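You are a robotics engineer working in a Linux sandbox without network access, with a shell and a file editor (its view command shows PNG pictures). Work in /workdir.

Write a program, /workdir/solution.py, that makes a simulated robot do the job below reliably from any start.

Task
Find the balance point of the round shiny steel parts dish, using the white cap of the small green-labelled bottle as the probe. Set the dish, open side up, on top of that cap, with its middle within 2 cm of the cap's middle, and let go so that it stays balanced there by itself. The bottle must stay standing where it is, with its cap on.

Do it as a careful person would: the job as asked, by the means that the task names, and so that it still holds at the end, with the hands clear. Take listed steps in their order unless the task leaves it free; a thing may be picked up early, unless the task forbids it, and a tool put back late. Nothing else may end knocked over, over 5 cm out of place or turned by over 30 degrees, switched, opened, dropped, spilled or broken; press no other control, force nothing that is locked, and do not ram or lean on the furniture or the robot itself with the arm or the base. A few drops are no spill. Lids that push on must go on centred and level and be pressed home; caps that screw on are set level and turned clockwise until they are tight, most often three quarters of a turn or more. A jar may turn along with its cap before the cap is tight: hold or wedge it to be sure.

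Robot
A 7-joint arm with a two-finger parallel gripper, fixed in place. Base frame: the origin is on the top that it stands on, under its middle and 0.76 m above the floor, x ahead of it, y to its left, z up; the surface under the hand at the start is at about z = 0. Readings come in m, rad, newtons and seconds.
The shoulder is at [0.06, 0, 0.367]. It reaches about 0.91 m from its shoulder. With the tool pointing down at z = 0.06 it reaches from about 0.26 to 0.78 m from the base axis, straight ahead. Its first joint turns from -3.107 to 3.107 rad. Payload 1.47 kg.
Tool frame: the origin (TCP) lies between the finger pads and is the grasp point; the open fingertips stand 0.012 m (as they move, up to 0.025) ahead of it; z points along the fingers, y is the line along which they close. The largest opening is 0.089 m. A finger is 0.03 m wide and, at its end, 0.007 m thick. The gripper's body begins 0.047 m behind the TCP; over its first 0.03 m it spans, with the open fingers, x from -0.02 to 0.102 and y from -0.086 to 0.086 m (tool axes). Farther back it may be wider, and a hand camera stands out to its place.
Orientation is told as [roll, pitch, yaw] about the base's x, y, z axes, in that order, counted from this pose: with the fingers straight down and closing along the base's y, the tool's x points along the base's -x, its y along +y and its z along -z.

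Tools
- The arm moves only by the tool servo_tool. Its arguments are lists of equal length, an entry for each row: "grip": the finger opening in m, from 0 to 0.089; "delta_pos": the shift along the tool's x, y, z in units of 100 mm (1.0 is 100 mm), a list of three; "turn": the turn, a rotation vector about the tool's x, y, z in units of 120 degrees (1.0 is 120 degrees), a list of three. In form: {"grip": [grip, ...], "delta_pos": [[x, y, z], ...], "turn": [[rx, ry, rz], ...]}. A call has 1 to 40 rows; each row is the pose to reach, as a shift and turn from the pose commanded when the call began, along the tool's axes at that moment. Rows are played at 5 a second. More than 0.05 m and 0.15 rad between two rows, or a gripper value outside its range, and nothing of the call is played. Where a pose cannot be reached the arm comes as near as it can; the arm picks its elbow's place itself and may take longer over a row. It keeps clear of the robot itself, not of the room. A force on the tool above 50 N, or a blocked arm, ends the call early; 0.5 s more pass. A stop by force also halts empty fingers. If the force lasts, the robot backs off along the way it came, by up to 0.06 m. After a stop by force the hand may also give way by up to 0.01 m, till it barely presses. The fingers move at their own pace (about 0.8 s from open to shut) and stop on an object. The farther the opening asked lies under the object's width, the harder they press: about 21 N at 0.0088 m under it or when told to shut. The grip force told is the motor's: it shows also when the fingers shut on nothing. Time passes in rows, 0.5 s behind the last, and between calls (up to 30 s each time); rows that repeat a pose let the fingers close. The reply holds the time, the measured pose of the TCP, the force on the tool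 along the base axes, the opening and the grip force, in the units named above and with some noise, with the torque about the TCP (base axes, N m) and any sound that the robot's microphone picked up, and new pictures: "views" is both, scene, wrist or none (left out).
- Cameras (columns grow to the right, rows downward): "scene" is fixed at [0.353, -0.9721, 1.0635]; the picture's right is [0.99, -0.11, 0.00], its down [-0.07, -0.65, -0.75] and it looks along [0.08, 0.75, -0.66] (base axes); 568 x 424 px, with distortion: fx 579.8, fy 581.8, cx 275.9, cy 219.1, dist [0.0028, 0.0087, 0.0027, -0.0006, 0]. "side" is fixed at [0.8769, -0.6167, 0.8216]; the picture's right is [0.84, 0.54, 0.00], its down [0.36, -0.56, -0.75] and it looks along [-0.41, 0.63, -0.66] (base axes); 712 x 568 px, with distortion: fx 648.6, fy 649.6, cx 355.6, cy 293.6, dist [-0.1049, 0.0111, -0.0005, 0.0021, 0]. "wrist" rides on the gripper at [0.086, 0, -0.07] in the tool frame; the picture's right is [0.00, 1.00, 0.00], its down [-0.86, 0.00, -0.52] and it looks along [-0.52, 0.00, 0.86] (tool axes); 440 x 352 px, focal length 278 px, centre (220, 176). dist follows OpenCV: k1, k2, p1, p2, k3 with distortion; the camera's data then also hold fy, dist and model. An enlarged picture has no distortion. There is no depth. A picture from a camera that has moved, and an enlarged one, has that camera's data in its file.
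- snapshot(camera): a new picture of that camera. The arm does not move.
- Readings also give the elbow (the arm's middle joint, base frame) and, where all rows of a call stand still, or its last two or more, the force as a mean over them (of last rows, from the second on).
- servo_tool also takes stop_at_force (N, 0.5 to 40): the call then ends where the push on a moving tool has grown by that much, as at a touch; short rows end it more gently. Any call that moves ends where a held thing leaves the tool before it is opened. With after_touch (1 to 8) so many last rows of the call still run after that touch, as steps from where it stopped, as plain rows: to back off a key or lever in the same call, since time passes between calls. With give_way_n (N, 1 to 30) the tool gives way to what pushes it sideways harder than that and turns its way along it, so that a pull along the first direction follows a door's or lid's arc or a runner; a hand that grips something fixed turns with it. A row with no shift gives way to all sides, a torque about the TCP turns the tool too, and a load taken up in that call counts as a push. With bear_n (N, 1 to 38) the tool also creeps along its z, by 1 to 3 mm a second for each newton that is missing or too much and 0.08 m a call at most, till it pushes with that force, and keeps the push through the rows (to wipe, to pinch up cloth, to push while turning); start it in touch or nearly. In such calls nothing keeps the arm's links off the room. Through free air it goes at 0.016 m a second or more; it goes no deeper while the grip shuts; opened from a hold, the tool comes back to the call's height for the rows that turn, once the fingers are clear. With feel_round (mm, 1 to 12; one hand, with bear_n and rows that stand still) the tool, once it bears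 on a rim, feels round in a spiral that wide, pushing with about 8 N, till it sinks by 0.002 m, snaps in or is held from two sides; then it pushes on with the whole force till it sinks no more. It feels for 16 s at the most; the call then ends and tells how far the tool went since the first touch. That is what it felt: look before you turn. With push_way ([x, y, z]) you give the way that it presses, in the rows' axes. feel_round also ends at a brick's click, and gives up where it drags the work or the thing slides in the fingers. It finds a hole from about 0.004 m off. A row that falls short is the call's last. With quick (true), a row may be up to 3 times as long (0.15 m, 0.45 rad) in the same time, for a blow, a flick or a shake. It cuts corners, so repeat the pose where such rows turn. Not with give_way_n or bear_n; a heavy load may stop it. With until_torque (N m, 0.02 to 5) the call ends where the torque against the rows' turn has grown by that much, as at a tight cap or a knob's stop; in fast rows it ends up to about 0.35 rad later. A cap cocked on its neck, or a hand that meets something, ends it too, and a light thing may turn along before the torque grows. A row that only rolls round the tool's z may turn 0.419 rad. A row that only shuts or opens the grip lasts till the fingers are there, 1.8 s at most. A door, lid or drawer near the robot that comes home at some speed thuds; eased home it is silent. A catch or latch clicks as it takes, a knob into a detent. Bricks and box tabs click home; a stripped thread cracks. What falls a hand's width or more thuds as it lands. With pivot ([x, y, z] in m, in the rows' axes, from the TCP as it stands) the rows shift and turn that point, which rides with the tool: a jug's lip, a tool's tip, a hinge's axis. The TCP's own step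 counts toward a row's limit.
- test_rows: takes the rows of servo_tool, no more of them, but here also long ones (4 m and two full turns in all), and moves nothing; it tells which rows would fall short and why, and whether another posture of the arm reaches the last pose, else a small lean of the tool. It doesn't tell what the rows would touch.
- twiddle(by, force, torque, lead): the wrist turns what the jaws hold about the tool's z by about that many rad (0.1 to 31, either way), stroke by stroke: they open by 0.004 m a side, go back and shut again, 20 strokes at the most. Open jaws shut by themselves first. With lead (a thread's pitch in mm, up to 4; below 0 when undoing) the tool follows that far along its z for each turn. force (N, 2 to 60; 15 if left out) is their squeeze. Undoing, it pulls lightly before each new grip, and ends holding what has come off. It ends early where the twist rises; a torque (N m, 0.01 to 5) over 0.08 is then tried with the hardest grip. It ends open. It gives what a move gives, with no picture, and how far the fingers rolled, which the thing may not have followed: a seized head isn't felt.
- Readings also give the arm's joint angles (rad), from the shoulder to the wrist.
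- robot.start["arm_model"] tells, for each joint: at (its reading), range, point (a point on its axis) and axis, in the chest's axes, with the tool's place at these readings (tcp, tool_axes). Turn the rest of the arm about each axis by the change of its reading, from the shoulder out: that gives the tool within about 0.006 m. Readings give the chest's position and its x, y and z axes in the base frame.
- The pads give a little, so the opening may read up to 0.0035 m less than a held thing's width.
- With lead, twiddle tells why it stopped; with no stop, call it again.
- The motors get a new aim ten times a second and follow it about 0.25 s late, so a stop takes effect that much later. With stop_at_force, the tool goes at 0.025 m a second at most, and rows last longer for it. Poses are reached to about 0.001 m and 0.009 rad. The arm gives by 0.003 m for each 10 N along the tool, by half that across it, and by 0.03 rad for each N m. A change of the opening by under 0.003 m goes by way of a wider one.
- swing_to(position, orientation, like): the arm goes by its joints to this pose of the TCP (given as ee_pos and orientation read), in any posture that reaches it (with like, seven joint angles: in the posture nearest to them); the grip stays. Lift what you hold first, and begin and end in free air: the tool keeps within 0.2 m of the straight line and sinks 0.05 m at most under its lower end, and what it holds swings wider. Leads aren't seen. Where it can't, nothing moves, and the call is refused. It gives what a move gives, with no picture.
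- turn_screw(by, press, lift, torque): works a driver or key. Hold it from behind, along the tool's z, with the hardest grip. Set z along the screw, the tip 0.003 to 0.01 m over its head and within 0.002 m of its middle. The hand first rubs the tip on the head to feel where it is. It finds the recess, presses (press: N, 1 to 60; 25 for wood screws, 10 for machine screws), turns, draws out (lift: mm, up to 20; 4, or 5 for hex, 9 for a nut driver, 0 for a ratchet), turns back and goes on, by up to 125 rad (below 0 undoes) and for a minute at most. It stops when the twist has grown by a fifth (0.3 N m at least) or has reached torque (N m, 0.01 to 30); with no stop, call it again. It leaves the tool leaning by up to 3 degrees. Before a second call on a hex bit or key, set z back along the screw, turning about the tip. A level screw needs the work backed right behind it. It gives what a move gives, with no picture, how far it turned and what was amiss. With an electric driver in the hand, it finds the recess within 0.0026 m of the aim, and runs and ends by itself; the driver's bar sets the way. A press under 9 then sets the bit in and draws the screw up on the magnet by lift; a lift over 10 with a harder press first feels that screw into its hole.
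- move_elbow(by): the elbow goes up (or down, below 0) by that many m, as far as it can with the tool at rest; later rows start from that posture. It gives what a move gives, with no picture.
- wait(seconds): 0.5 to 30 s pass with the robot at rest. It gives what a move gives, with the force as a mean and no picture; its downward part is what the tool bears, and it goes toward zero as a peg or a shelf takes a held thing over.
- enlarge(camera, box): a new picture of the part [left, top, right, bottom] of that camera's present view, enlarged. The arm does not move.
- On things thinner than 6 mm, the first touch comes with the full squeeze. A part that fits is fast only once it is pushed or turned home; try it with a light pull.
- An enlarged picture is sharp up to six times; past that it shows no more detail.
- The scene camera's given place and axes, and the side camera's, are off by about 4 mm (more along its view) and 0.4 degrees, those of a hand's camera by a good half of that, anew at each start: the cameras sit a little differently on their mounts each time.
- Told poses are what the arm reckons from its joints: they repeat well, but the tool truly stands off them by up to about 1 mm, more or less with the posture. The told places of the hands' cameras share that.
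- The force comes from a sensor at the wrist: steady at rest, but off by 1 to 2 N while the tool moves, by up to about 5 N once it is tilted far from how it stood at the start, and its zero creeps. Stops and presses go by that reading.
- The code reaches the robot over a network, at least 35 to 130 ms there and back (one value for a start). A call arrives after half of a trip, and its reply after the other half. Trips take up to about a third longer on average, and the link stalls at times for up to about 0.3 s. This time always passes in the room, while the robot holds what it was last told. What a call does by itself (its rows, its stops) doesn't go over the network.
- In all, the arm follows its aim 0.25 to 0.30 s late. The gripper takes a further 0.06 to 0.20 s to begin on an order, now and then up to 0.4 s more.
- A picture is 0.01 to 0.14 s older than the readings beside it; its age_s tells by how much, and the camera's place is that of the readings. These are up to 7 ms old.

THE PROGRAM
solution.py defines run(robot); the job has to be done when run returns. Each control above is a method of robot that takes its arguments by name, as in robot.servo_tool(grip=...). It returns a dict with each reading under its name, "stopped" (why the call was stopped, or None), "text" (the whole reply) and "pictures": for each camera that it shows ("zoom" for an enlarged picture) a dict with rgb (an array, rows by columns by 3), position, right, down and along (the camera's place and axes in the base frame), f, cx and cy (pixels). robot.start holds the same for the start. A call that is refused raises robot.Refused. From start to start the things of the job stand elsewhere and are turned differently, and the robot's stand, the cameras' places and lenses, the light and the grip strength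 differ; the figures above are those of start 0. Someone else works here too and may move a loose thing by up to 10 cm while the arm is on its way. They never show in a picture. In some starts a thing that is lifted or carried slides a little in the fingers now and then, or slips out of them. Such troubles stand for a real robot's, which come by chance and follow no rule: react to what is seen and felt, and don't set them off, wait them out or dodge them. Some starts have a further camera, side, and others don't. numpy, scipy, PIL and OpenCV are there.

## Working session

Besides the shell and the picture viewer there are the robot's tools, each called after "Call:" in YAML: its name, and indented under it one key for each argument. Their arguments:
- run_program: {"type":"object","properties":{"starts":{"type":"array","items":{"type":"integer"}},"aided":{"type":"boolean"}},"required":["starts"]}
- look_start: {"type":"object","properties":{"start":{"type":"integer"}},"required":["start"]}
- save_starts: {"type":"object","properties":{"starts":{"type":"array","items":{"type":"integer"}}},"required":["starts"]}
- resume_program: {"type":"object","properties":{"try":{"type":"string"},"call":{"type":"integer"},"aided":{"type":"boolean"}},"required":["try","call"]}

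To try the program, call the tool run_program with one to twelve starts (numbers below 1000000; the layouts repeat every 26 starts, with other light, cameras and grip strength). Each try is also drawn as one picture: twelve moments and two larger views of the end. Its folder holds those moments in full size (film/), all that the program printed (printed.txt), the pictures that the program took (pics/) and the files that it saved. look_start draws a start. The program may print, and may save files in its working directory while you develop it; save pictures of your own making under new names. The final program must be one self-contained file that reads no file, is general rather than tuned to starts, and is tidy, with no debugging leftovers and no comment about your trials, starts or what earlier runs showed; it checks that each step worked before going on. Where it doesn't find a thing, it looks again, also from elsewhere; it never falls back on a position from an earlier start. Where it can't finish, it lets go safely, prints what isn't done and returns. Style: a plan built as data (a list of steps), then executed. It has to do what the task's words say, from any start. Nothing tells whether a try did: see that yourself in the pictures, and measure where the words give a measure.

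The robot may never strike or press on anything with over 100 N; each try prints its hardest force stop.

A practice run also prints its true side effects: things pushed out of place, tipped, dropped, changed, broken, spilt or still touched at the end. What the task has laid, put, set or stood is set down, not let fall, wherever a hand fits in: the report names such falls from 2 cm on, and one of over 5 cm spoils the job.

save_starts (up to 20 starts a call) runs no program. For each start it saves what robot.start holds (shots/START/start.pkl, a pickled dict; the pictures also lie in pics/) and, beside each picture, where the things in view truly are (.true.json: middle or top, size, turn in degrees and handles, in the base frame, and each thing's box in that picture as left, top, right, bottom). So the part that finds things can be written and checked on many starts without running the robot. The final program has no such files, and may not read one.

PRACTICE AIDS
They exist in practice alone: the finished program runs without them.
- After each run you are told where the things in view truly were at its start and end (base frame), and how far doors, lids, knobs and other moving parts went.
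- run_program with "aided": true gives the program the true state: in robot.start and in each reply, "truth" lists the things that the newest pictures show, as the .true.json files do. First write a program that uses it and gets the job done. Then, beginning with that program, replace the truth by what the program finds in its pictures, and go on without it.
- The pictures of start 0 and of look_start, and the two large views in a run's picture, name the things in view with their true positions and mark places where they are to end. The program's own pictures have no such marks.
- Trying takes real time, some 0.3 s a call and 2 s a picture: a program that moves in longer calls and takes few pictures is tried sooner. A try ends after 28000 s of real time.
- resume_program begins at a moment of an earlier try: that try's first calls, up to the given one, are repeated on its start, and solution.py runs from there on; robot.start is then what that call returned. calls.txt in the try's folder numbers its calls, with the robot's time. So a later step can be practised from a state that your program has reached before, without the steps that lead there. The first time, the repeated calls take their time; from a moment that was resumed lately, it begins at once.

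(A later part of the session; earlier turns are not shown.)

View /tmp/a.png

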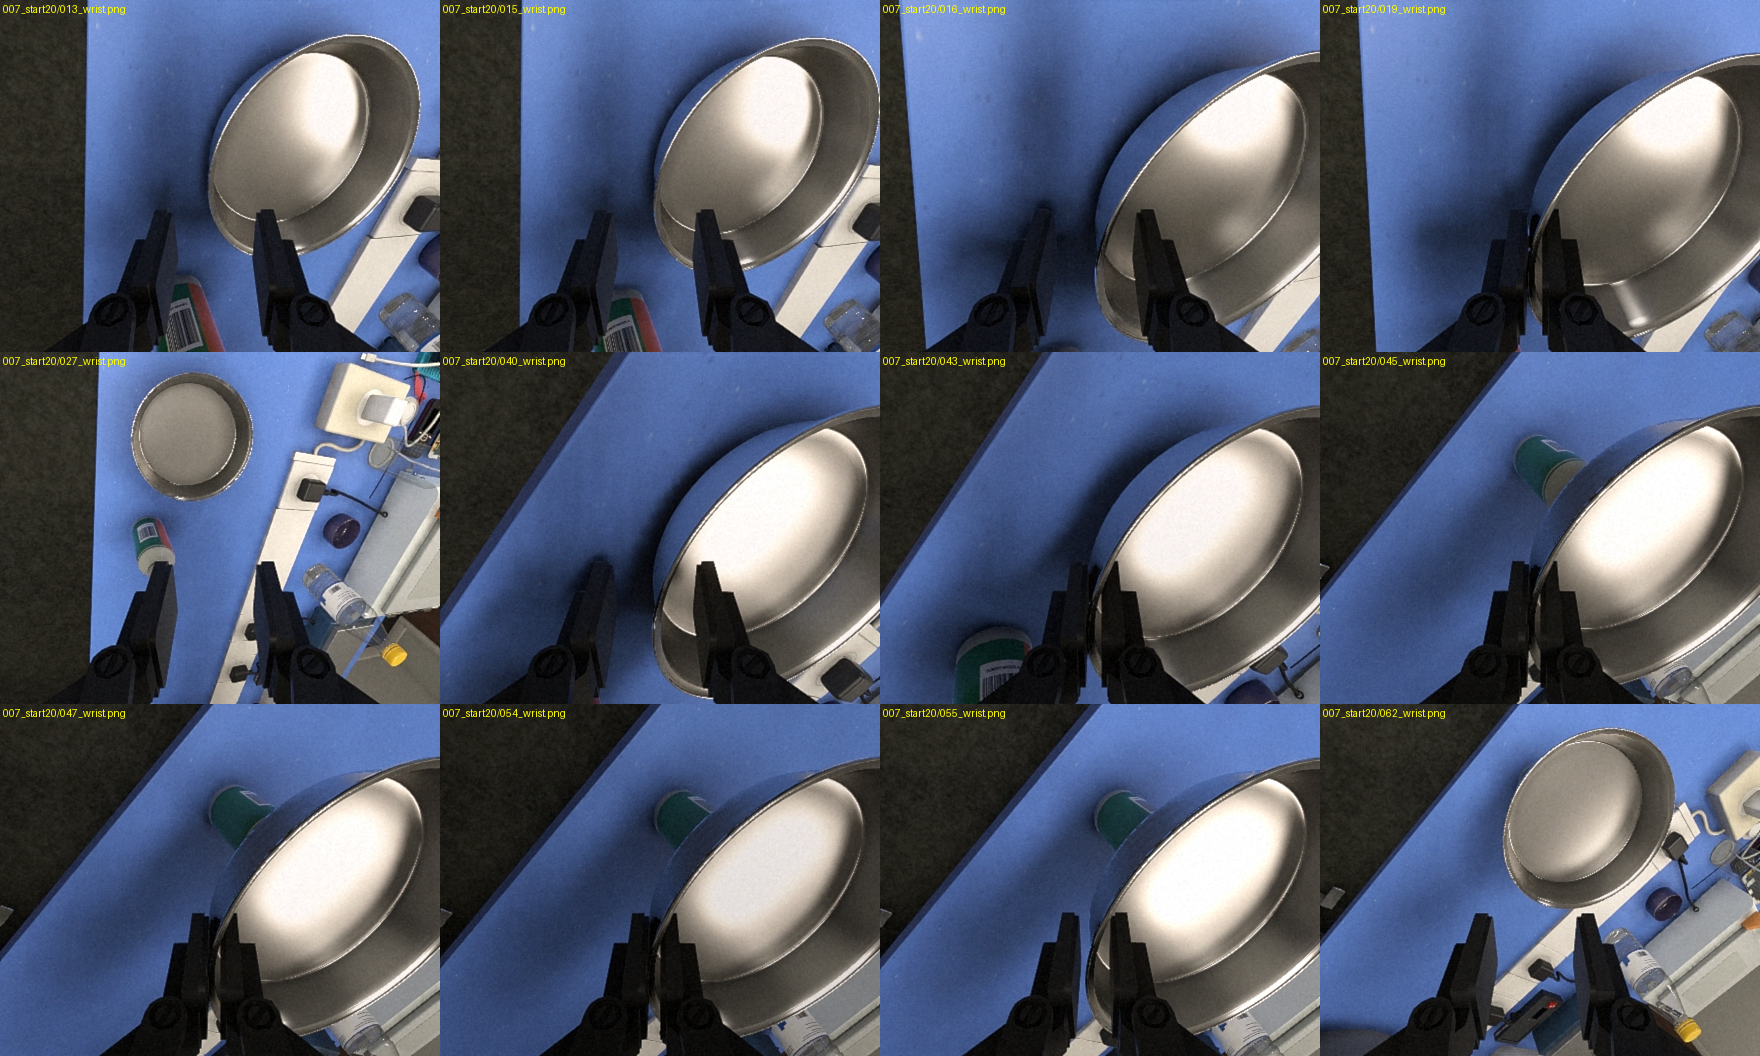

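```bash
cd /workdir && cp solution.py dev/core.py && cat > dev/logwrap.py <<'EOF'


# ---- development only: log of readings
import pickle, sys as _sys
_run = run
class _Log:
    def __init__(self, robot):
        self._r = robot; self.start = robot.start; self.Refused = robot.Refused; self.log = []
    def __getattr__(self, name):
        f = getattr(self._r, name)
        def call(**kw):
            fr = _sys._getframe(1); st = []
            while fr is not None and fr.f_code.co_name != 'execute' and len(st) < 8:
                st.append(fr.f_code.co_name); fr = fr.f_back
            r = f(**kw)
            self.log.append((name, st[::-1], {k: v for k, v in kw.items() if k not in ('delta_pos', 'turn')},
                             {k: v for k, v in r.items() if k != 'pictures'}))
            return r
        return call
def run(robot):
    r = _Log(robot)
    try:
        _run(r)
    finally:
        pickle.dump(r.log, open('log.pkl', 'wb'))
EOF
cat > dev/mk.sh <<'EOF'
#!/bin/bash
cd /workdir; cat dev/core.py "$@" > solution.py; python3 -c "import ast;ast.parse(open('solution.py').read())"
EOF
chmod +x dev/mk.sh; dev/mk.sh dev/logwrap.py
cat > dev/show.py <<'EOF'
import sys,pickle,numpy as np
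L=pickle.load(open(sys.argv[1]+'/log.pkl','rb'))
a=int(sys.argv[2]) if len(sys.argv)>2 else 0; b=int(sys.argv[3]) if len(sys.argv)>3 else 999
for i,(n,st,kw,r) in enumerate(L,1):
    if not a<=i<=b: continue
    if n in('test_rows','snapshot'): print(i,n,st[0]); continue
    print(i,n[:5],'/'.join(st[:2]),'t%.1f'%r['time_s'],np.round(r['ee_pos'],4),np.round(r['orientation'],2),'F',np.round(r.get('mean force',r['contact_force']),1),'w',r['grip_width'],r['finger_force'],r['stopped'] or '')
EOF
```

```text
(no output)
```

Call:
run_program:
  starts: [40,41,42,43,44,45,46,47,48,49,50,51]

```text
start 40: the program ran to its end; ended at 54 s after 30 calls; force stops 0; side effects: none; picture: runs/008_start40/film.png
truly, at the start (base frame, m): steel parts dish middle [0.85, 0.015, 0.021], turned 0.0 degrees; lid middle [0.382, 0.109, 0.114], turned 111.0 degrees; lid middle [0.6, -0.29, 0.21], turned 10.0 degrees; screen heating plate plug middle [0.47, -0.172, 0.012], turned 0.0 degrees; water bottle middle [0.6, -0.29, 0.107], turned 10.0 degrees; battery charging dock plug middle [0.33, -0.172, 0.012], turned 0.0 degrees; dock switch middle [0.402, -0.281, 0.023], turned to -12.0 degrees (shut -12.0, open 12.0); battery charging dock cord middle [0.331, -0.227, 0.016]; screen heating plate cord middle [0.468, -0.266, 0.012]; flux cleaner bottle middle [0.382, 0.109, 0.059], turned 111.0 degrees; battery charging dock middle [0.335, -0.28, 0.01], turned 0.0 degrees; screen heating plate middle [0.4, -0.405, 0.038], turned 0.0 degrees; glue curing box plug middle [0.14, -0.172, 0.012], turned 0.0 degrees; screw tub middle [0.719, -0.289, 0.016], turned 0.0 degrees
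truly, at the end (base frame, m): steel parts dish middle [0.381, 0.108, 0.142], turned -86.0 degrees; lid middle [0.382, 0.109, 0.114], turned 111.0 degrees; flux cleaner bottle middle [0.382, 0.109, 0.059], turned 111.0 degrees
truly, parts that move: dock switch turns from -12 (shut) to 12 (open) degrees: -12 at the start, -12 to -12 on the way, -12 at the end; spray pump slides from 0 (shut) to 6 (open) mm: -0 at the start, -0 to -0 on the way, -0 at the end
Done: the dish rests on the cap, 1 mm off its middle.

start 41: the program ran to its end; ended at 160 s after 90 calls; force stops 0; side effects: none; picture: runs/008_start41/film.png
truly, at the start (base frame, m): steel parts dish middle [0.85, 0.015, 0.021], turned 0.0 degrees; lid middle [0.471, -0.033, 0.114], turned -51.0 degrees; flux cleaner bottle middle [0.471, -0.033, 0.059], turned -51.0 degrees; lid middle [0.6, -0.29, 0.21], turned 10.0 degrees; screen heating plate plug middle [0.47, -0.172, 0.012], turned 0.0 degrees; battery charging dock plug middle [0.33, -0.172, 0.012], turned 0.0 degrees; water bottle middle [0.6, -0.29, 0.107], turned 10.0 degrees; screen heating plate cord middle [0.468, -0.266, 0.012]; battery charging dock cord middle [0.331, -0.227, 0.016]; dock switch middle [0.402, -0.281, 0.023], turned to -12.0 degrees (shut -12.0, open 12.0); battery charging dock middle [0.335, -0.28, 0.01], turned 0.0 degrees; screen heating plate middle [0.4, -0.405, 0.038], turned 0.0 degrees; glue curing box plug middle [0.14, -0.172, 0.012], turned 0.0 degrees; screw tub middle [0.719, -0.289, 0.016], turned 0.0 degrees; glue curing box cord middle [0.139, -0.25, 0.013]; vacuum laminator plug middle [0.795, -0.175, 0.012], turned 0.0 degrees
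truly, at the end (base frame, m): steel parts dish middle [0.472, -0.032, 0.142], turned -89.0 degrees; lid middle [0.471, -0.033, 0.114], turned -50.0 degrees; flux cleaner bottle middle [0.471, -0.033, 0.059], turned -50.0 degrees; screen heating plate plug middle [0.47, -0.172, 0.012], turned 0.0 degrees; battery charging dock plug middle [0.33, -0.172, 0.012], turned 0.0 degrees; lid middle [0.6, -0.29, 0.21], turned 10.0 degrees; battery charging dock cord middle [0.331, -0.227, 0.016]; screen heating plate cord middle [0.468, -0.266, 0.012]; water bottle middle [0.6, -0.29, 0.107], turned 10.0 degrees; dock switch middle [0.402, -0.281, 0.023], turned to -12.0 degrees (shut -12.0, open 12.0)
truly, parts that move: dock switch turns from -12 (shut) to 12 (open) degrees: -12 at the start, -12 to -12 on the way, -12 at the end; spray pump slides from 0 (shut) to 6 (open) mm: -0 at the start, -0 to -0 on the way, -0 at the end
aim: the dish has been moved
carry: the dish slipped out of the fingers
confirm: the dish is not on the cap
aim: the dish lay out of reach and was drawn nearer
carry: the dish slipped out of the fingers
confirm: the dish is not on the cap
Done: the dish rests on the cap, 1 mm off its middle.

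start 42: the program ran to its end; ended at 166 s after 87 calls; force stops 0; side effects: none; picture: runs/008_start42/film.png
truly, at the start (base frame, m): steel parts dish middle [0.8, 0.015, 0.021], turned 0.0 degrees; lid middle [0.433, 0.004, 0.114], turned -130.0 degrees; lid middle [0.55, -0.29, 0.21], turned 10.0 degrees; flux cleaner bottle middle [0.433, 0.004, 0.059], turned -130.0 degrees; water bottle middle [0.55, -0.29, 0.107], turned 10.0 degrees; screen heating plate plug middle [0.42, -0.172, 0.012], turned 0.0 degrees; screen heating plate cord middle [0.418, -0.266, 0.012]; battery charging dock plug middle [0.28, -0.172, 0.012], turned 0.0 degrees; dock switch middle [0.352, -0.281, 0.023], turned to -12.0 degrees (shut -12.0, open 12.0); battery charging dock cord middle [0.281, -0.227, 0.016]; battery charging dock middle [0.285, -0.28, 0.01], turned 0.0 degrees; screen heating plate middle [0.35, -0.405, 0.038], turned 0.0 degrees; screw tub middle [0.669, -0.289, 0.016], turned 0.0 degrees
truly, at the end (base frame, m): steel parts dish middle [0.432, 0.003, 0.142], turned -91.0 degrees; lid middle [0.433, 0.004, 0.114], turned -130.0 degrees; flux cleaner bottle middle [0.433, 0.004, 0.059], turned -130.0 degrees; screen heating plate plug middle [0.42, -0.172, 0.012], turned 0.0 degrees; lid middle [0.55, -0.29, 0.21], turned 10.0 degrees; battery charging dock plug middle [0.28, -0.172, 0.012], turned 0.0 degrees; water bottle middle [0.55, -0.29, 0.107], turned 10.0 degrees; battery charging dock cord middle [0.281, -0.227, 0.016]; screen heating plate cord middle [0.418, -0.266, 0.012]
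truly, parts that move: dock switch turns from -12 (shut) to 12 (open) degrees: -12 at the start, -12 to -12 on the way, -12 at the end; spray pump slides from 0 (shut) to 6 (open) mm: -0 at the start, -0 to -0 on the way, -0 at the end
carry: the dish slipped out of the fingers
confirm: the dish is not on the cap
carry: the dish slipped out of the fingers
confirm: the dish is not on the cap
carry: the dish slipped out of the fingers
confirm: the dish is not on the cap
Done: the dish rests on the cap, 1 mm off its middle.

start 43: the program ran to its end; ended at 54 s after 31 calls; force stops 0; side effects: none; picture: runs/008_start43/film.png
truly, at the start (base frame, m): steel parts dish middle [0.8, 0.015, 0.021], turned 0.0 degrees; lid middle [0.377, 0.065, 0.114], turned 115.0 degrees; lid middle [0.55, -0.29, 0.21], turned 10.0 degrees; screen heating plate plug middle [0.42, -0.172, 0.012], turned 0.0 degrees; water bottle middle [0.55, -0.29, 0.107], turned 10.0 degrees; flux cleaner bottle middle [0.377, 0.065, 0.059], turned 115.0 degrees; screen heating plate cord middle [0.418, -0.266, 0.012]; battery charging dock plug middle [0.28, -0.172, 0.012], turned 0.0 degrees; dock switch middle [0.352, -0.281, 0.023], turned to -12.0 degrees (shut -12.0, open 12.0); battery charging dock cord middle [0.281, -0.227, 0.016]; battery charging dock middle [0.285, -0.28, 0.01], turned 0.0 degrees; screw tub middle [0.669, -0.289, 0.016], turned 0.0 degrees; screen heating plate middle [0.35, -0.405, 0.038], turned 0.0 degrees; vacuum laminator plug middle [0.745, -0.175, 0.012], turned 0.0 degrees
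truly, at the end (base frame, m): steel parts dish middle [0.376, 0.063, 0.142], turned -91.0 degrees; lid middle [0.377, 0.065, 0.114], turned 115.0 degrees; flux cleaner bottle middle [0.377, 0.065, 0.059], turned 115.0 degrees; screen heating plate plug middle [0.42, -0.172, 0.012], turned 0.0 degrees; battery charging dock plug middle [0.28, -0.172, 0.012], turned 0.0 degrees
truly, parts that move: dock switch turns from -12 (shut) to 12 (open) degrees: -12 at the start, -12 to -12 on the way, -12 at the end; spray pump slides from 0 (shut) to 6 (open) mm: -0 at the start, -0 to -0 on the way, -0 at the end
Done: the dish rests on the cap, 2 mm off its middle.

start 44: the program ran to its end; ended at 93 s after 48 calls; force stops 0; side effects: none; picture: runs/008_start44/film.png
truly, at the start (base frame, m): steel parts dish middle [0.75, 0.015, 0.021], turned 0.0 degrees; lid middle [0.307, -0.067, 0.114], turned 49.0 degrees; lid middle [0.5, -0.29, 0.21], turned 10.0 degrees; water bottle middle [0.5, -0.29, 0.107], turned 10.0 degrees; screen heating plate plug middle [0.37, -0.172, 0.012], turned 0.0 degrees; flux cleaner bottle middle [0.307, -0.067, 0.059], turned 49.0 degrees; dock switch middle [0.302, -0.281, 0.023], turned to -12.0 degrees (shut -12.0, open 12.0); screen heating plate cord middle [0.368, -0.266, 0.012]; battery charging dock plug middle [0.23, -0.172, 0.012], turned 0.0 degrees; battery charging dock cord middle [0.231, -0.227, 0.016]; screen heating plate middle [0.3, -0.405, 0.038], turned 0.0 degrees; battery charging dock middle [0.235, -0.28, 0.01], turned 0.0 degrees; screw tub middle [0.619, -0.289, 0.016], turned 0.0 degrees; heater dial middle [0.315, -0.484, 0.034], turned to 0.0 degrees (shut 0.0, open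 216.0)
truly, at the end (base frame, m): steel parts dish middle [0.308, -0.067, 0.142], turned -117.0 degrees; lid middle [0.307, -0.067, 0.114], turned 49.0 degrees; flux cleaner bottle middle [0.307, -0.067, 0.059], turned 49.0 degrees; screen heating plate plug middle [0.37, -0.172, 0.012], turned 0.0 degrees; battery charging dock plug middle [0.23, -0.172, 0.012], turned 0.0 degrees; lid middle [0.5, -0.29, 0.21], turned 10.0 degrees; battery charging dock cord middle [0.231, -0.227, 0.016]; screen heating plate cord middle [0.368, -0.266, 0.012]; water bottle middle [0.5, -0.29, 0.107], turned 10.0 degrees; dock switch middle [0.302, -0.281, 0.023], turned to -12.0 degrees (shut -12.0, open 12.0); battery charging dock middle [0.235, -0.28, 0.01], turned 0.0 degrees
truly, parts that move: dock switch turns from -12 (shut) to 12 (open) degrees: -12 at the start, -12 to -12 on the way, -12 at the end; heater dial turns from 0 (shut) to 216 (open) degrees: 0 at the start, 0 to 0 on the way, 0 at the end; spray pump slides from 0 (shut) to 6 (open) mm: -0 at the start, -0 to -0 on the way, -0 at the end
carry: the dish slipped out of the fingers
confirm: the dish is not on the cap
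Done: the dish rests on the cap, 2 mm off its middle.

start 45: the program ran to its end; ended at 76 s after 50 calls; force stops 0; side effects: none; picture: runs/008_start45/film.png
truly, at the start (base frame, m): steel parts dish middle [0.8, 0.015, 0.021], turned 0.0 degrees; lid middle [0.642, 0.07, 0.114], turned -110.0 degrees; lid middle [0.55, -0.29, 0.21], turned 10.0 degrees; battery charging dock cord middle [0.281, -0.227, 0.016]; dock switch middle [0.352, -0.281, 0.023], turned to -12.0 degrees (shut -12.0, open 12.0); battery charging dock plug middle [0.28, -0.172, 0.012], turned 0.0 degrees; battery charging dock middle [0.285, -0.28, 0.01], turned 0.0 degrees; screen heating plate middle [0.35, -0.405, 0.038], turned 0.0 degrees; screen heating plate plug middle [0.42, -0.172, 0.012], turned 0.0 degrees; screen heating plate cord middle [0.418, -0.266, 0.012]; water bottle middle [0.55, -0.29, 0.107], turned 10.0 degrees; glue curing box plug middle [0.09, -0.172, 0.012], turned 0.0 degrees; glue curing box middle [0.07, -0.375, 0.043], turned 0.0 degrees; glue curing box cord middle [0.089, -0.25, 0.013]; heater dial middle [0.365, -0.484, 0.034], turned to 0.0 degrees (shut 0.0, open 216.0)
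truly, at the end (base frame, m): steel parts dish middle [0.641, 0.07, 0.142], turned 29.0 degrees; lid middle [0.642, 0.07, 0.114], turned -110.0 degrees; flux cleaner bottle middle [0.642, 0.07, 0.059], turned -110.0 degrees; lid middle [0.55, -0.29, 0.21], turned 10.0 degrees; screen heating plate plug middle [0.42, -0.172, 0.012], turned 0.0 degrees; vacuum laminator plug middle [0.745, -0.175, 0.012], turned 0.0 degrees; water bottle middle [0.55, -0.29, 0.107], turned 10.0 degrees
truly, parts that move: dock switch turns from -12 (shut) to 12 (open) degrees: -12 at the start, -12 to -12 on the way, -12 at the end; heater dial turns from 0 (shut) to 216 (open) degrees: 0 at the start, 0 to 0 on the way, 0 at the end; spray pump slides from 0 (shut) to 6 (open) mm: -0 at the start, -0 to -0 on the way, -0 at the end
set down: the cap was not felt under the dish
Done: the dish rests on the cap, 1 mm off its middle.

start 46: the program ran to its end; ended at 80 s after 42 calls; force stops 0; side effects: none; picture: runs/008_start46/film.png
truly, at the start (base frame, m): steel parts dish middle [0.75, 0.015, 0.021], turned 0.0 degrees; lid middle [0.604, 0.078, 0.114], turned -30.0 degrees; lid middle [0.5, -0.29, 0.21], turned 10.0 degrees; flux cleaner bottle middle [0.604, 0.078, 0.059], turned -30.0 degrees; screen heating plate plug middle [0.37, -0.172, 0.012], turned 0.0 degrees; water bottle middle [0.5, -0.29, 0.107], turned 10.0 degrees; vacuum laminator plug middle [0.695, -0.175, 0.012], turned 0.0 degrees; battery charging dock plug middle [0.23, -0.172, 0.012], turned 0.0 degrees; screen heating plate cord middle [0.368, -0.266, 0.012]
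truly, at the end (base frame, m): steel parts dish middle [0.602, 0.082, 0.142], turned 25.0 degrees; lid middle [0.604, 0.078, 0.114], turned -30.0 degrees; flux cleaner bottle middle [0.604, 0.078, 0.059], turned -30.0 degrees; vacuum laminator plug middle [0.695, -0.175, 0.012], turned 0.0 degrees; screen heating plate plug middle [0.37, -0.172, 0.012], turned 0.0 degrees; lid middle [0.5, -0.29, 0.21], turned 10.0 degrees
truly, parts that move: spray pump slides from 0 (shut) to 6 (open) mm: -0 at the start, -0 to -0 on the way, -0 at the end
lift: the hold on the dish is poor
Done: the dish rests on the cap, 5 mm off its middle.

start 47: the program ran to its end; ended at 53 s after 30 calls; force stops 0; side effects: none; picture: runs/008_start47/film.png
truly, at the start (base frame, m): steel parts dish middle [0.75, 0.015, 0.021], turned 0.0 degrees; lid middle [0.418, 0.07, 0.114], turned 94.0 degrees; lid middle [0.5, -0.29, 0.21], turned 10.0 degrees; water bottle middle [0.5, -0.29, 0.107], turned 10.0 degrees; dock switch middle [0.302, -0.281, 0.023], turned to -12.0 degrees (shut -12.0, open 12.0); screen heating plate plug middle [0.37, -0.172, 0.012], turned 0.0 degrees; screen heating plate cord middle [0.368, -0.266, 0.012]; battery charging dock cord middle [0.231, -0.227, 0.016]; screen heating plate middle [0.3, -0.405, 0.038], turned 0.0 degrees; battery charging dock plug middle [0.23, -0.172, 0.012], turned 0.0 degrees; battery charging dock middle [0.235, -0.28, 0.01], turned 0.0 degrees; heater dial middle [0.315, -0.484, 0.034], turned to 0.0 degrees (shut 0.0, open 216.0); screw tub middle [0.619, -0.289, 0.016], turned 0.0 degrees; flux cleaner bottle middle [0.418, 0.07, 0.059], turned 94.0 degrees; glue curing box plug middle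 [0.04, -0.172, 0.012], turned 0.0 degrees; glue curing box cord middle [0.039, -0.25, 0.013]
truly, at the end (base frame, m): steel parts dish middle [0.418, 0.07, 0.142], turned -95.0 degrees; lid middle [0.418, 0.07, 0.114], turned 94.0 degrees; flux cleaner bottle middle [0.418, 0.07, 0.059], turned 94.0 degrees; screen heating plate plug middle [0.37, -0.172, 0.012], turned 0.0 degrees
truly, parts that move: dock switch turns from -12 (shut) to 12 (open) degrees: -12 at the start, -12 to -12 on the way, -12 at the end; heater dial turns from 0 (shut) to 216 (open) degrees: 0 at the start, 0 to 0 on the way, 0 at the end; spray pump slides from 0 (shut) to 6 (open) mm: -0 at the start, -0 to -0 on the way, -0 at the end
Done: the dish rests on the cap, 1 mm off its middle.

start 48: the program ran to its end; ended at 51 s after 30 calls; force stops 0; side effects: none; picture: runs/008_start48/film.png
truly, at the start (base frame, m): steel parts dish middle [0.75, 0.015, 0.021], turned 0.0 degrees; lid middle [0.381, 0.129, 0.114], turned 4.0 degrees; flux cleaner bottle middle [0.381, 0.129, 0.059], turned 4.0 degrees
truly, at the end (base frame, m): steel parts dish middle [0.381, 0.132, 0.142], turned -82.0 degrees; lid middle [0.381, 0.129, 0.114], turned 4.0 degrees; flux cleaner bottle middle [0.381, 0.129, 0.059], turned 4.0 degrees
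truly, parts that move: spray pump slides from 0 (shut) to 6 (open) mm: -0 at the start, -0 to -0 on the way, -0 at the end
Done: the dish rests on the cap, 4 mm off its middle.

start 49: the program ran to its end; ended at 50 s after 30 calls; force stops 0; side effects: none; picture: runs/008_start49/film.png
truly, at the start (base frame, m): steel parts dish middle [0.75, 0.015, 0.021], turned 0.0 degrees; lid middle [0.408, 0.071, 0.114], turned 162.0 degrees; flux cleaner bottle middle [0.408, 0.071, 0.059], turned 162.0 degrees
truly, at the end (base frame, m): steel parts dish middle [0.406, 0.069, 0.142], turned -95.0 degrees; lid middle [0.408, 0.071, 0.114], turned 162.0 degrees; flux cleaner bottle middle [0.408, 0.071, 0.059], turned 162.0 degrees; screen heating plate plug middle [0.37, -0.172, 0.012], turned 0.0 degrees
truly, parts that move: dock switch turns from -12 (shut) to 12 (open) degrees: -12 at the start, -12 to -12 on the way, -12 at the end; spray pump slides from 0 (shut) to 6 (open) mm: -0 at the start, -0 to -0 on the way, -0 at the end
Done: the dish rests on the cap, 2 mm off its middle.

start 50: the program ran to its end; ended at 51 s after 29 calls; force stops 0; side effects: none; picture: runs/008_start50/film.png
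truly, at the start (base frame, m): steel parts dish middle [0.8, 0.015, 0.021], turned 0.0 degrees; lid middle [0.389, 0.071, 0.114], turned -36.0 degrees; flux cleaner bottle middle [0.389, 0.071, 0.059], turned -36.0 degrees; lid middle [0.55, -0.29, 0.21], turned 10.0 degrees; screen heating plate plug middle [0.42, -0.172, 0.012], turned 0.0 degrees; battery charging dock plug middle [0.28, -0.172, 0.012], turned 0.0 degrees
truly, at the end (base frame, m): steel parts dish middle [0.389, 0.072, 0.142], turned -94.0 degrees; lid middle [0.389, 0.071, 0.114], turned -36.0 degrees; flux cleaner bottle middle [0.389, 0.071, 0.059], turned -36.0 degrees; screen heating plate plug middle [0.42, -0.172, 0.012], turned 0.0 degrees; battery charging dock plug middle [0.28, -0.172, 0.012], turned 0.0 degrees
truly, parts that move: dock switch turns from -12 (shut) to 12 (open) degrees: -12 at the start, -12 to -12 on the way, -12 at the end; spray pump slides from 0 (shut) to 6 (open) mm: -0 at the start, -0 to -0 on the way, -0 at the end
Done: the dish rests on the cap, 1 mm off its middle.

start 51: the program ran to its end; ended at 48 s after 29 calls; force stops 0; side effects: none; picture: runs/008_start51/film.png
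truly, at the start (base frame, m): steel parts dish middle [0.8, 0.015, 0.021], turned 0.0 degrees; lid middle [0.545, 0.053, 0.114], turned 88.0 degrees; flux cleaner bottle middle [0.545, 0.053, 0.059], turned 89.0 degrees
truly, at the end (base frame, m): steel parts dish middle [0.542, 0.058, 0.142], turned -47.0 degrees; lid middle [0.545, 0.053, 0.114], turned 89.0 degrees; flux cleaner bottle middle [0.545, 0.053, 0.059], turned 89.0 degrees; screen heating plate plug middle [0.42, -0.172, 0.012], turned 0.0 degrees; lid middle [0.55, -0.29, 0.21], turned 10.0 degrees; battery charging dock plug middle [0.28, -0.172, 0.012], turned 0.0 degrees
truly, parts that move: spray pump slides from 0 (shut) to 6 (open) mm: -0 at the start, -0 to -0 on the way, -0 at the end; dock switch turns from -12 (shut) to 12 (open) degrees: -12 at the start, -12 to -12 on the way, -12 at the end
Done: the dish rests on the cap, 4 mm off its middle.
```

```bash
cd /workdir && for s in 40 41 42 43 44 45 46 47 48 49 50 51; do echo "== $s"; python3 dev/show.py runs/008_start$s | grep -E "pinch/set_grip|lift/|carry/|centre/" | cut -c1-170; done
```

```text
== 40
14 servo pinch/set_grip t25.6 [0.7789 0.0159 0.0402] [ 0.35 -0.   -1.55] F [-0.1 -1.   0.2] w 0.006 22.5 
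15 servo lift/move t27.2 [0.7782 0.0168 0.0702] [ 0.34 -0.   -1.55] F [ 0.  -0.5 -3.4] w 0.006 22.9 
16 servo carry/rise t29.7 [0.7779 0.0165 0.2002] [ 0.35 -0.   -1.55] F [ 0.   0.3 -3.1] w 0.006 23.0 
17 servo carry/move t34.8 [0.3769 0.1814 0.1962] [ 0.35  0.   -3.09] F [-0.1  0.2 -2.4] w 0.006 22.4 
18 servo centre/move t36.6 [0.3776 0.1789 0.1675] [ 0.36  0.   -3.09] F [-0.3 -0.2 -2.9] w 0.006 22.8 
== 41
19 servo pinch/set_grip t35.9 [ 0.8519 -0.0355  0.0412] [ 0.35 -0.   -1.61] F [1.2 0.2 1.1] w 0.0059 27.6 
20 servo lift/move t38.5 [ 0.8517 -0.0353  0.0698] [ 0.34 -0.   -1.61] F [0.2 0.1 0.2] w 0.0059 27.6 
21 servo carry/rise t41.6 [ 0.852  -0.0355  0.2016] [ 0.35 -0.   -1.61] F [0.  0.  0.1] w 0.0 22.9 stopped in row 8: the held thing left the tool; the commanded pose is n
55 servo pinch/set_grip t92.5 [ 0.8425 -0.0366  0.041 ] [ 0.35  0.   -1.61] F [ 1.5 -0.1  1.6] w 0.0059 27.7 
56 servo lift/move t95.0 [ 0.842  -0.0366  0.0709] [ 0.34  0.   -1.61] F [-0.1  0.1 -2.5] w 0.0059 27.2 
57 servo carry/rise t97.6 [ 0.8428 -0.0359  0.2008] [ 0.35  0.   -1.61] F [0.1 0.  0.5] w 0.0 22.8 stopped in row 8: the held thing left the tool; the commanded pose is n
74 servo pinch/set_grip t130.2 [ 0.7793 -0.021   0.0412] [ 0.35 -0.   -1.6 ] F [1.3 0.2 1.6] w 0.0059 27.0 
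75 servo lift/move t132.7 [ 0.7793 -0.0212  0.0707] [ 0.34 -0.   -1.6 ] F [0.1 0.1 0.5] w 0.0055 27.6 
76 servo carry/rise t136.0 [ 0.7776 -0.0214  0.1991] [ 0.35  0.   -1.6 ] F [-0.2  0.1 -2.4] w 0.0055 27.8 
77 servo carry/move t140.2 [0.4613 0.0415 0.2097] [ 0.36  0.   -3.  ] F [-0.3  0.2 -2.4] w 0.0055 27.7 
78 servo centre/move t142.1 [0.4595 0.0434 0.1819] [ 0.38  0.01 -2.99] F [-0.3 -0.1 -2.4] w 0.0048 27.0 
== 42
14 servo pinch/set_grip t26.6 [0.7294 0.0144 0.0396] [ 0.35 -0.   -1.56] F [ 0.1 -1.  -0.3] w 0.006 27.6 
15 servo lift/move t28.3 [0.7293 0.0155 0.0702] [ 0.35 -0.   -1.55] F [ 0.2 -0.1 -3.1] w 0.006 28.5 
16 servo carry/rise t31.0 [0.7293 0.0153 0.1997] [ 0.35 -0.   -1.55] F [-0.2  0.   0.1] w 0.0 22.9 stopped in row 8: the held thing left the tool; the commanded pose is n
33 servo pinch/set_grip t62.9 [0.7473 0.0244 0.0395] [ 0.34  0.   -1.54] F [-0.9 -0.3  0.2] w 0.006 27.7 
34 servo lift/move t64.6 [0.7478 0.0246 0.07  ] [ 0.35  0.01 -1.54] F [ 0.  -0.1 -2.9] w 0.006 27.5 
35 servo carry/rise t66.9 [0.7468 0.0231 0.1902] [ 0.34  0.   -1.55] F [ 0.1  0.1 -0.3] w 0.0 22.4 stopped in row 8: the held thing left the tool; the commanded pose is n
52 servo pinch/set_grip t99.8 [0.7197 0.0236 0.0392] [ 0.35 -0.   -1.54] F [-0.1 -0.5 -0. ] w 0.006 27.4 
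53 servo lift/move t101.4 [0.7198 0.0242 0.0709] [ 0.34 -0.   -1.54] F [-0.1 -0.2 -3.1] w 0.006 28.0 
54 servo carry/rise t103.8 [0.7194 0.0237 0.1991] [ 0.35 -0.   -1.54] F [-0.1 -0.3 -0.1] w 0.0 22.8 
71 servo pinch/set_grip t137.2 [0.7151 0.0185 0.0403] [ 0.35 -0.   -1.54] F [-0.2 -0.8  0.3] w 0.0036 25.6 
72 servo lift/move t138.9 [0.7147 0.0185 0.0705] [ 0.34  0.   -1.54] F [-0.2 -0.1 -2.6] w 0.0036 25.8 
73 servo carry/rise t141.3 [0.7143 0.0186 0.1998] [ 0.34  0.   -1.54] F [ 0.1 -0.1 -2.8] w 0.0036 25.9 
74 servo carry/move t146.6 [0.4481 0.0775 0.1968] [0.36 0.01 2.89] F [ 0.3  0.1 -2.6] w 0.0036 26.4 
75 servo centre/move t148.4 [0.4479 0.0736 0.169 ] [0.38 0.03 2.9 ] F [ 0.3  0.1 -2.6] w 0.0036 25.6 
== 43
14 servo pinch/set_grip t25.6 [0.7312 0.0169 0.0402] [ 0.35  0.   -1.55] F [-0.7 -0.5 -0.3] w 0.0059 21.2 
15 servo lift/move t27.1 [0.7316 0.0179 0.0698] [ 0.35  0.   -1.55] F [ 0.   0.2 -3.1] w 0.0059 20.9 
16 servo carry/rise t29.5 [0.7314 0.017  0.2001] [ 0.35  0.   -1.55] F [ 0.3 -0.2 -3.1] w 0.0059 21.5 
17 servo carry/move t34.3 [0.3786 0.1357 0.1973] [0.35 0.01 3.09] F [ 0.3  0.  -3. ] w 0.0059 20.7 
18 servo centre/move t36.0 [0.3809 0.1399 0.1715] [0.37 0.02 3.08] F [ 0.  -0.2 -3.2] w 0.0059 21.0 
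19 servo centre/move t37.3 [0.3792 0.1358 0.1695] [0.37 0.01 3.09] F [ 0.5 -0.4 -3. ] w 0.0059 20.6 
== 44
13 servo pinch/set_grip t26.6 [0.6775 0.0139 0.041 ] [ 0.35  0.   -1.55] F [ 0.6 -0.   0.4] w 0.006 27.5 
14 servo lift/move t28.2 [0.6768 0.0135 0.0704] [ 0.35  0.   -1.55] F [ 0.2  0.2 -2.8] w 0.006 27.9 
15 servo carry/rise t31.1 [0.6765 0.0139 0.2002] [ 0.35  0.   -1.55] F [-0.3  0.2 -0.2] w 0.0 22.4 stopped in row 8: the held thing left the tool; the commanded pose is n
32 servo pinch/set_grip t63.3 [0.6847 0.0143 0.0396] [ 0.35  0.   -1.55] F [ 0.8 -0.2  0.2] w 0.006 27.3 
33 servo lift/move t65.6 [0.6844 0.0146 0.0697] [ 0.34 -0.   -1.55] F [0.  0.2 0. ] w 0.006 27.2 
34 servo carry/rise t68.8 [0.6832 0.0137 0.1998] [ 0.35 -0.   -1.55] F [-0.1  0.3 -2.8] w 0.006 27.5 
35 servo carry/move t74.4 [0.339  0.0013 0.2059] [ 0.35 -0.    2.68] F [ 0.9 -0.6 -2.9] w 0.006 27.1 
36 servo centre/move t76.1 [0.3413 0.0012 0.1799] [ 0.38 -0.01  2.69] F [ 0.7 -0.6 -2.8] w 0.006 28.2 
== 45
14 servo pinch/set_grip t23.1 [0.7531 0.0706 0.041 ] [ 0.35  0.   -2.45] F [ 0.9 -0.9  0.5] w 0.006 20.9 
15 servo lift/move t24.6 [0.752  0.0717 0.07  ] [ 0.34  0.   -2.45] F [-0.3  0.3 -3.3] w 0.006 20.6 
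16 servo carry/rise t27.1 [0.7519 0.073  0.2011] [ 0.34  0.   -2.45] F [-0.3  0.3 -3.2] w 0.006 20.8 
17 servo carry/move t29.4 [0.5754 0.0973 0.202 ] [ 0.36 -0.01 -1.92] F [-0.2  0.7 -2.7] w 0.006 20.9 
18 servo centre/move t31.2 [0.5716 0.0965 0.1777] [ 0.34  0.   -1.92] F [-0.2  0.1 -3. ] w 0.006 20.9 
19 servo centre/move t32.5 [0.5659 0.0989 0.1849] [ 0.34  0.02 -1.92] F [-0.2  0.2 -3.1] w 0.006 20.2 
36 servo lift/move t52.5 [0.679  0.079  0.3197] [ 0.33  0.02 -1.92] F [-0.4  0.3 -3. ] w 0.006 20.5 
37 servo carry/move t55.9 [0.5767 0.096  0.2032] [ 0.36 -0.01 -1.93] F [-0.3  0.3 -3.2] w 0.006 20.8 
38 servo centre/move t57.7 [0.5737 0.0946 0.1757] [ 0.36 -0.01 -1.93] F [-0.1  0.3 -3. ] w 0.006 20.9 
== 46
14 servo pinch/set_grip t24.1 [0.7303 0.0844 0.0417] [ 0.35 -0.   -2.9 ] F [ 1.2 -0.7  0.3] w 0.006 27.3 
15 servo lift/move t25.8 [0.7291 0.0844 0.0712] [ 0.34  0.   -2.9 ] F [-0.3 -0.5 -1.9] w 0.0056 27.5 
16 servo lift/put_back t27.2 [0.7291 0.0844 0.0821] [ 0.35 -0.   -2.9 ] F [ 0.2 -0.2 -3.3] w 0.0056 27.3 
17 servo lift/put_back t31.6 [0.73   0.0855 0.052 ] [ 0.35  0.   -2.9 ] F [-0.1  0.  -1.7] w 0.0056 27.7 stopped in row 18: the force on the tool changed by as much as wa
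18 servo lift/put_back t33.2 [0.73   0.0845 0.0516] [ 0.35  0.   -2.91] F [ 0.1 -0.  -0.2] w 0.0348 0.1 
19 servo lift/put_back t35.3 [0.7251 0.1047 0.108 ] [ 0.35  0.   -2.91] F [-0.1 -0.4 -0.1] w 0.0348 0.0 
27 servo pinch/set_grip t53.5 [0.7267 0.0816 0.0406] [ 0.35 -0.01 -2.91] F [ 0.6 -1.4  0.5] w 0.0048 26.5 
28 servo lift/move t55.1 [0.7268 0.0828 0.0703] [ 0.34 -0.   -2.91] F [ 0.   0.  -3.1] w 0.0048 26.6 
29 servo carry/rise t57.6 [0.7262 0.083  0.2001] [ 0.35 -0.   -2.91] F [ 0.2  0.  -3. ] w 0.0048 26.7 
30 servo carry/move t59.8 [0.5544 0.1283 0.2001] [ 0.36 -0.01 -2.35] F [ 0.1 -0.5 -2.7] w 0.0048 26.6 
31 servo centre/move t61.6 [0.5522 0.1287 0.1749] [ 0.37 -0.   -2.35] F [-0.2 -0.4 -2.8] w 0.0048 26.9 
32 servo centre/move t63.1 [0.5507 0.1322 0.1793] [ 0.35 -0.02 -2.35] F [-0.1  0.1 -2.9] w 0.0048 27.0 
== 47
14 servo pinch/set_grip t25.6 [0.678  0.0139 0.0398] [ 0.35  0.   -1.55] F [ 0.1 -0.3  0.1] w 0.006 27.8 
15 servo lift/move t27.4 [0.6772 0.0137 0.0703] [ 0.35  0.   -1.55] F [-0.4  0.4 -2.9] w 0.006 27.5 
16 servo carry/rise t29.7 [0.677  0.0145 0.1998] [ 0.35  0.   -1.55] F [-0.3  0.2 -3. ] w 0.006 27.6 
17 servo carry/move t34.5 [0.4235 0.1424 0.1989] [0.35 0.01 3.07] F [-0.3 -0.1 -3.2] w 0.006 27.2 
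18 servo centre/move t36.2 [0.4233 0.1412 0.1702] [ 0.37 -0.01  3.07] F [-0.1  0.1 -3. ] w 0.006 27.7 
== 48
14 servo pinch/set_grip t23.4 [0.6817 0.0169 0.0388] [ 0.34  0.   -1.54] F [ 0.2 -0.3  0. ] w 0.006 27.6 
15 servo lift/move t25.1 [0.6818 0.0174 0.0691] [ 0.34  0.   -1.54] F [ 0.3  0.3 -3. ] w 0.006 27.4 
16 servo carry/rise t27.5 [0.6811 0.0163 0.2004] [ 0.35  0.01 -1.54] F [ 0.2 -0.1 -3. ] w 0.006 28.2 
17 servo carry/move t31.9 [0.3724 0.2013 0.1936] [ 0.35  0.01 -3.04] F [ 0.1 -0.2 -2.8] w 0.006 27.4 
18 servo centre/move t33.8 [0.3728 0.2019 0.167 ] [ 0.36  0.01 -3.04] F [ 0.4 -0.2 -3. ] w 0.006 27.3 
== 49
14 servo pinch/set_grip t23.6 [0.6798 0.0152 0.0398] [ 0.35  0.   -1.56] F [ 0.  -0.2 -0.3] w 0.0061 25.5 
15 servo lift/move t25.2 [0.6795 0.0154 0.0701] [ 0.34  0.   -1.55] F [-0.1  0.2 -3.3] w 0.0061 25.9 
16 servo carry/rise t27.6 [0.679  0.016  0.2001] [ 0.34  0.   -1.55] F [ 0.   0.3 -3.5] w 0.0061 25.4 
17 servo carry/move t32.4 [0.4114 0.1423 0.1968] [0.35 0.01 3.08] F [ 0.   0.4 -3. ] w 0.0061 26.0 
18 servo centre/move t34.1 [0.4112 0.1418 0.1679] [ 0.36 -0.01  3.07] F [-0.1 -0.4 -3.1] w 0.0061 25.7 
== 50
13 servo pinch/set_grip t22.5 [0.7282 0.0134 0.0402] [ 0.35  0.   -1.55] F [0.5 0.3 0.4] w 0.0061 22.4 
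14 servo lift/move t24.1 [0.7279 0.0136 0.07  ] [ 0.34  0.   -1.55] F [ 0.   0.1 -2.8] w 0.0061 22.7 
15 servo carry/rise t26.5 [0.7268 0.0133 0.1996] [ 0.35  0.   -1.56] F [ 0.2  0.  -2.8] w 0.0061 22.8 
16 servo carry/move t31.1 [0.3924 0.1437 0.2019] [0.36 0.01 3.1 ] F [-0.2  0.3 -2.9] w 0.0061 22.8 
17 servo centre/move t32.9 [0.3926 0.1438 0.173 ] [0.36 0.   3.09] F [-0.4  0.1 -2.8] w 0.0061 23.0 
== 51
14 servo pinch/set_grip t19.6 [0.73   0.0145 0.0396] [ 0.35 -0.   -1.56] F [-0.4 -0.5 -0.2] w 0.0061 27.7 
15 servo lift/move t22.0 [0.73   0.0148 0.0697] [ 0.35 -0.   -1.56] F [-0.1 -0.2 -0.3] w 0.0061 27.8 
16 servo carry/rise t25.1 [0.7301 0.0139 0.2002] [ 0.35 -0.   -1.56] F [ 0.3 -0.2 -2.9] w 0.0061 28.0 
17 servo carry/move t28.3 [0.4915 0.1051 0.2049] [ 0.36 -0.   -2.36] F [ 0.1 -0.3 -3.4] w 0.0061 27.4 
18 servo centre/move t30.0 [0.492  0.105  0.1821] [ 0.37 -0.01 -2.36] F [ 0.  -0.3 -3. ] w 0.0061 28.2 
19 servo centre/move t31.4 [0.4889 0.1112 0.1883] [ 0.35 -0.02 -2.36] F [ 0.1 -0.4 -3.1] w 0.0061 27.5 
```

```bash
cd /workdir && python3 - <<'EOF'
import pickle
for s,idx in ((41,(19,20,21,22,56,57,58,75,76)),(42,(15,16,17,35,36,54,55)),(44,(15,16,33)),(51,(15,16))):
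    L=pickle.load(open(f'runs/008_start{s}/log.pkl','rb'))
    for i in idx:
        n,st,kw,r=L[i-1]
        t=r['text'].replace('\n',' | ')
        import re
        t=re.sub(r'\| (joint angles|elbow|chest position|chest axes|orientation)[^|]*','',t)
        print(s,i,len(kw.get('grip',[])),t[:520])
EOF
```

```text
41 19 3 time_s: 35.9 | ee_pos: [0.8519, -0.0355, 0.0412] | contact_force: [1.9, 0.1, 2.4] | mean force: [1.2, 0.21, 1.06] | torque: [-0.01, 0.02, -0.02] | grip_width: 0.0059 | finger_force: 27.6 | joints allow a turn about the tool's z of: [4.712, -1.571] 
41 20 5 time_s: 38.5 | ee_pos: [0.8517, -0.0353, 0.0698] | contact_force: [0.2, 0.1, 0.2] | torque: [0.0, 0.26, 0.0] | grip_width: 0.0059 | finger_force: 27.6 | joints allow a turn about the tool's z of: [4.887, -1.571] 
41 21 8 time_s: 41.6 | ee_pos: [0.852, -0.0355, 0.2016] | contact_force: [0.0, 0.0, 0.1] | torque: [0.01, 0.02, 0.0] | grip_width: 0.0 | finger_force: 22.9 | joints allow a turn about the tool's z of: [4.887, -1.745] | heard: thud | stopped in row 8: the held thing left the tool; the commanded pose is now the measured one
41 22 3 time_s: 43.5 | ee_pos: [0.852, -0.0355, 0.2016] | contact_force: [0.1, -0.2, 0.1] | mean force: [0.1, -0.1, 0.27] | torque: [0.04, 0.03, 0.01] | grip_width: 0.0348 | finger_force: 0.1 | joints allow a turn about the tool's z of: [4.887, -1.745] 
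41 56 5 time_s: 95.0 | ee_pos: [0.842, -0.0366, 0.0709] | contact_force: [-0.1, 0.1, -2.5] | torque: [0.0, 0.23, -0.01] | grip_width: 0.0059 | finger_force: 27.2 | joints allow a turn about the tool's z of: [4.887, -1.745] 
41 57 8 time_s: 97.6 | ee_pos: [0.8428, -0.0359, 0.2008] | contact_force: [0.1, 0.0, 0.5] | torque: [0.0, 0.05, 0.0] | grip_width: 0.0 | finger_force: 22.8 | joints allow a turn about the tool's z of: [4.887, -1.745] | stopped in row 8: the held thing left the tool; the commanded pose is now the measured one
41 58 3 time_s: 100.1 | ee_pos: [0.8418, -0.0356, 0.2005] | contact_force: [0.1, 0.0, 0.6] | mean force: [0.06, 0.05, 0.47] | torque: [0.01, 0.05, 0.01] | grip_width: 0.0348 | finger_force: 0.0 | joints allow a turn about the tool's z of: [4.887, -1.745] 
41 75 5 time_s: 132.7 | ee_pos: [0.7793, -0.0212, 0.0707] | contact_force: [0.1, 0.1, 0.5] | torque: [0.0, 0.27, -0.01] | grip_width: 0.0055 | finger_force: 27.6 | joints allow a turn about the tool's z of: [5.236, -1.222] 
41 76 8 time_s: 136.0 | ee_pos: [0.7776, -0.0214, 0.1991] | contact_force: [-0.2, 0.1, -2.4] | torque: [0.0, 0.22, -0.01] | grip_width: 0.0055 | finger_force: 27.8 | joints allow a turn about the tool's z of: [5.236, -1.396] 
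42 15 5 time_s: 28.3 | ee_pos: [0.7293, 0.0155, 0.0702] | contact_force: [0.2, -0.1, -3.1] | torque: [0.0, 0.23, -0.01] | grip_width: 0.006 | finger_force: 28.5 | joints allow a turn about the tool's z of: [5.236, -2.094] 
42 16 8 time_s: 31.0 | ee_pos: [0.7293, 0.0153, 0.1997] | contact_force: [-0.2, 0.0, 0.1] | torque: [0.01, -0.03, 0.0] | grip_width: 0.0 | finger_force: 22.9 | joints allow a turn about the tool's z of: [5.236, -2.094] | stopped in row 8: the held thing left the tool; the commanded pose is now the measured one
42 17 3 time_s: 32.7 | ee_pos: [0.7293, 0.0153, 0.1996] | contact_force: [-0.3, -0.3, 0.3] | mean force: [-0.27, -0.16, 0.21] | torque: [0.04, -0.02, 0.01] | grip_width: 0.0348 | finger_force: 0.1 | joints allow a turn about the tool's z of: [5.236, -2.094] 
42 35 8 time_s: 66.9 | ee_pos: [0.7468, 0.0231, 0.1902] | contact_force: [0.1, 0.1, -0.3] | torque: [-0.06, 0.02, 0.01] | grip_width: 0.0 | finger_force: 22.4 | joints allow a turn about the tool's z of: [5.061, -2.094] | stopped in row 8: the held thing left the tool; the commanded pose is now the measured one
42 36 3 time_s: 68.5 | ee_pos: [0.7477, 0.0239, 0.192] | contact_force: [0.1, 0.1, 0.2] | mean force: [-0.08, 0.0, 0.22] | torque: [-0.01, 0.01, 0.01] | grip_width: 0.0348 | finger_force: 0.0 | joints allow a turn about the tool's z of: [5.061, -2.094] 
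42 54 8 time_s: 103.8 | ee_pos: [0.7194, 0.0237, 0.1991] | contact_force: [-0.1, -0.3, -0.1] | torque: [0.04, -0.01, 0.03] | grip_width: 0.0 | finger_force: 22.8 | joints allow a turn about the tool's z of: [5.236, -1.396] | heard: thud
42 55 3 time_s: 105.7 | ee_pos: [0.7194, 0.0238, 0.1992] | contact_force: [0.0, 0.0, 0.1] | mean force: [0.05, -0.14, -0.01] | torque: [0.0, 0.01, 0.0] | grip_width: 0.0348 | finger_force: 0.0 | joints allow a turn about the tool's z of: [5.236, -1.396] 
44 15 8 time_s: 31.1 | ee_pos: [0.6765, 0.0139, 0.2002] | contact_force: [-0.3, 0.2, -0.2] | torque: [0.0, -0.06, 0.0] | grip_width: 0.0 | finger_force: 22.4 | joints allow a turn about the tool's z of: [5.236, -2.094] | heard: thud | stopped in row 8: the held thing left the tool; the commanded pose is now the measured one
44 16 3 time_s: 32.9 | ee_pos: [0.6765, 0.0139, 0.2002] | contact_force: [-0.2, 0.2, -0.1] | mean force: [-0.23, 0.14, -0.15] | torque: [0.0, -0.03, 0.0] | grip_width: 0.0348 | finger_force: 0.1 | joints allow a turn about the tool's z of: [5.236, -2.094] 
44 33 5 time_s: 65.6 | ee_pos: [0.6844, 0.0146, 0.0697] | contact_force: [0.0, 0.2, 0.0] | torque: [0.0, 0.2, 0.0] | grip_width: 0.006 | finger_force: 27.2 | joints allow a turn about the tool's z of: [5.411, -2.269] 
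51 15 5 time_s: 22.0 | ee_pos: [0.73, 0.0148, 0.0697] | contact_force: [-0.1, -0.2, -0.3] | torque: [0.04, 0.19, 0.01] | grip_width: 0.0061 | finger_force: 27.8 | joints allow a turn about the tool's z of: [5.236, -2.094] 
51 16 8 time_s: 25.1 | ee_pos: [0.7301, 0.0139, 0.2002] | contact_force: [0.3, -0.2, -2.9] | torque: [0.04, 0.19, 0.02] | grip_width: 0.0061 | finger_force: 28.0 | joints allow a turn about the tool's z of: [5.236, -2.094] 
```

```bash
cd /workdir && cat dev/lg.py; python3 - <<'EOF'
import pickle,glob
for d in sorted(glob.glob('runs/006_*')):
    L=pickle.load(open(d+'/log.pkl','rb'))
    print(d,type(L),type(L[0]), (list(L[0].keys()) if isinstance(L[0],dict) else [type(x) for x in L[0]]))
    break
EOF
```

```text
import pickle,sys,numpy as np
for d in sys.argv[1:]:
    print(d)
    for r in pickle.load(open(d+'/log.pkl','rb')):
        if 'ee_pos' not in r: continue
        t=[x for x in r.get('truth',[]) if x['name']=='steel parts dish']
        print(' ',r.get('tag'),r['time_s'],r['ee_pos'],r['grip_width'],r['finger_force'],r['contact_force'][2],[(x['centre'],x['tilt'],x['yaw']) for x in t],[k for k in r if k in('sound','sounds','heard')])
runs/006_start1 <class 'list'> <class 'dict'> ['stopped', 'text', 'time_s', 'ee_pos', 'orientation', 'contact_force', 'torque', 'grip_width', 'finger_force', 'joint angles', 'elbow', 'chest position', 'chest axes', 'truth', 'pictures', 'arm_model', 'tag']
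```

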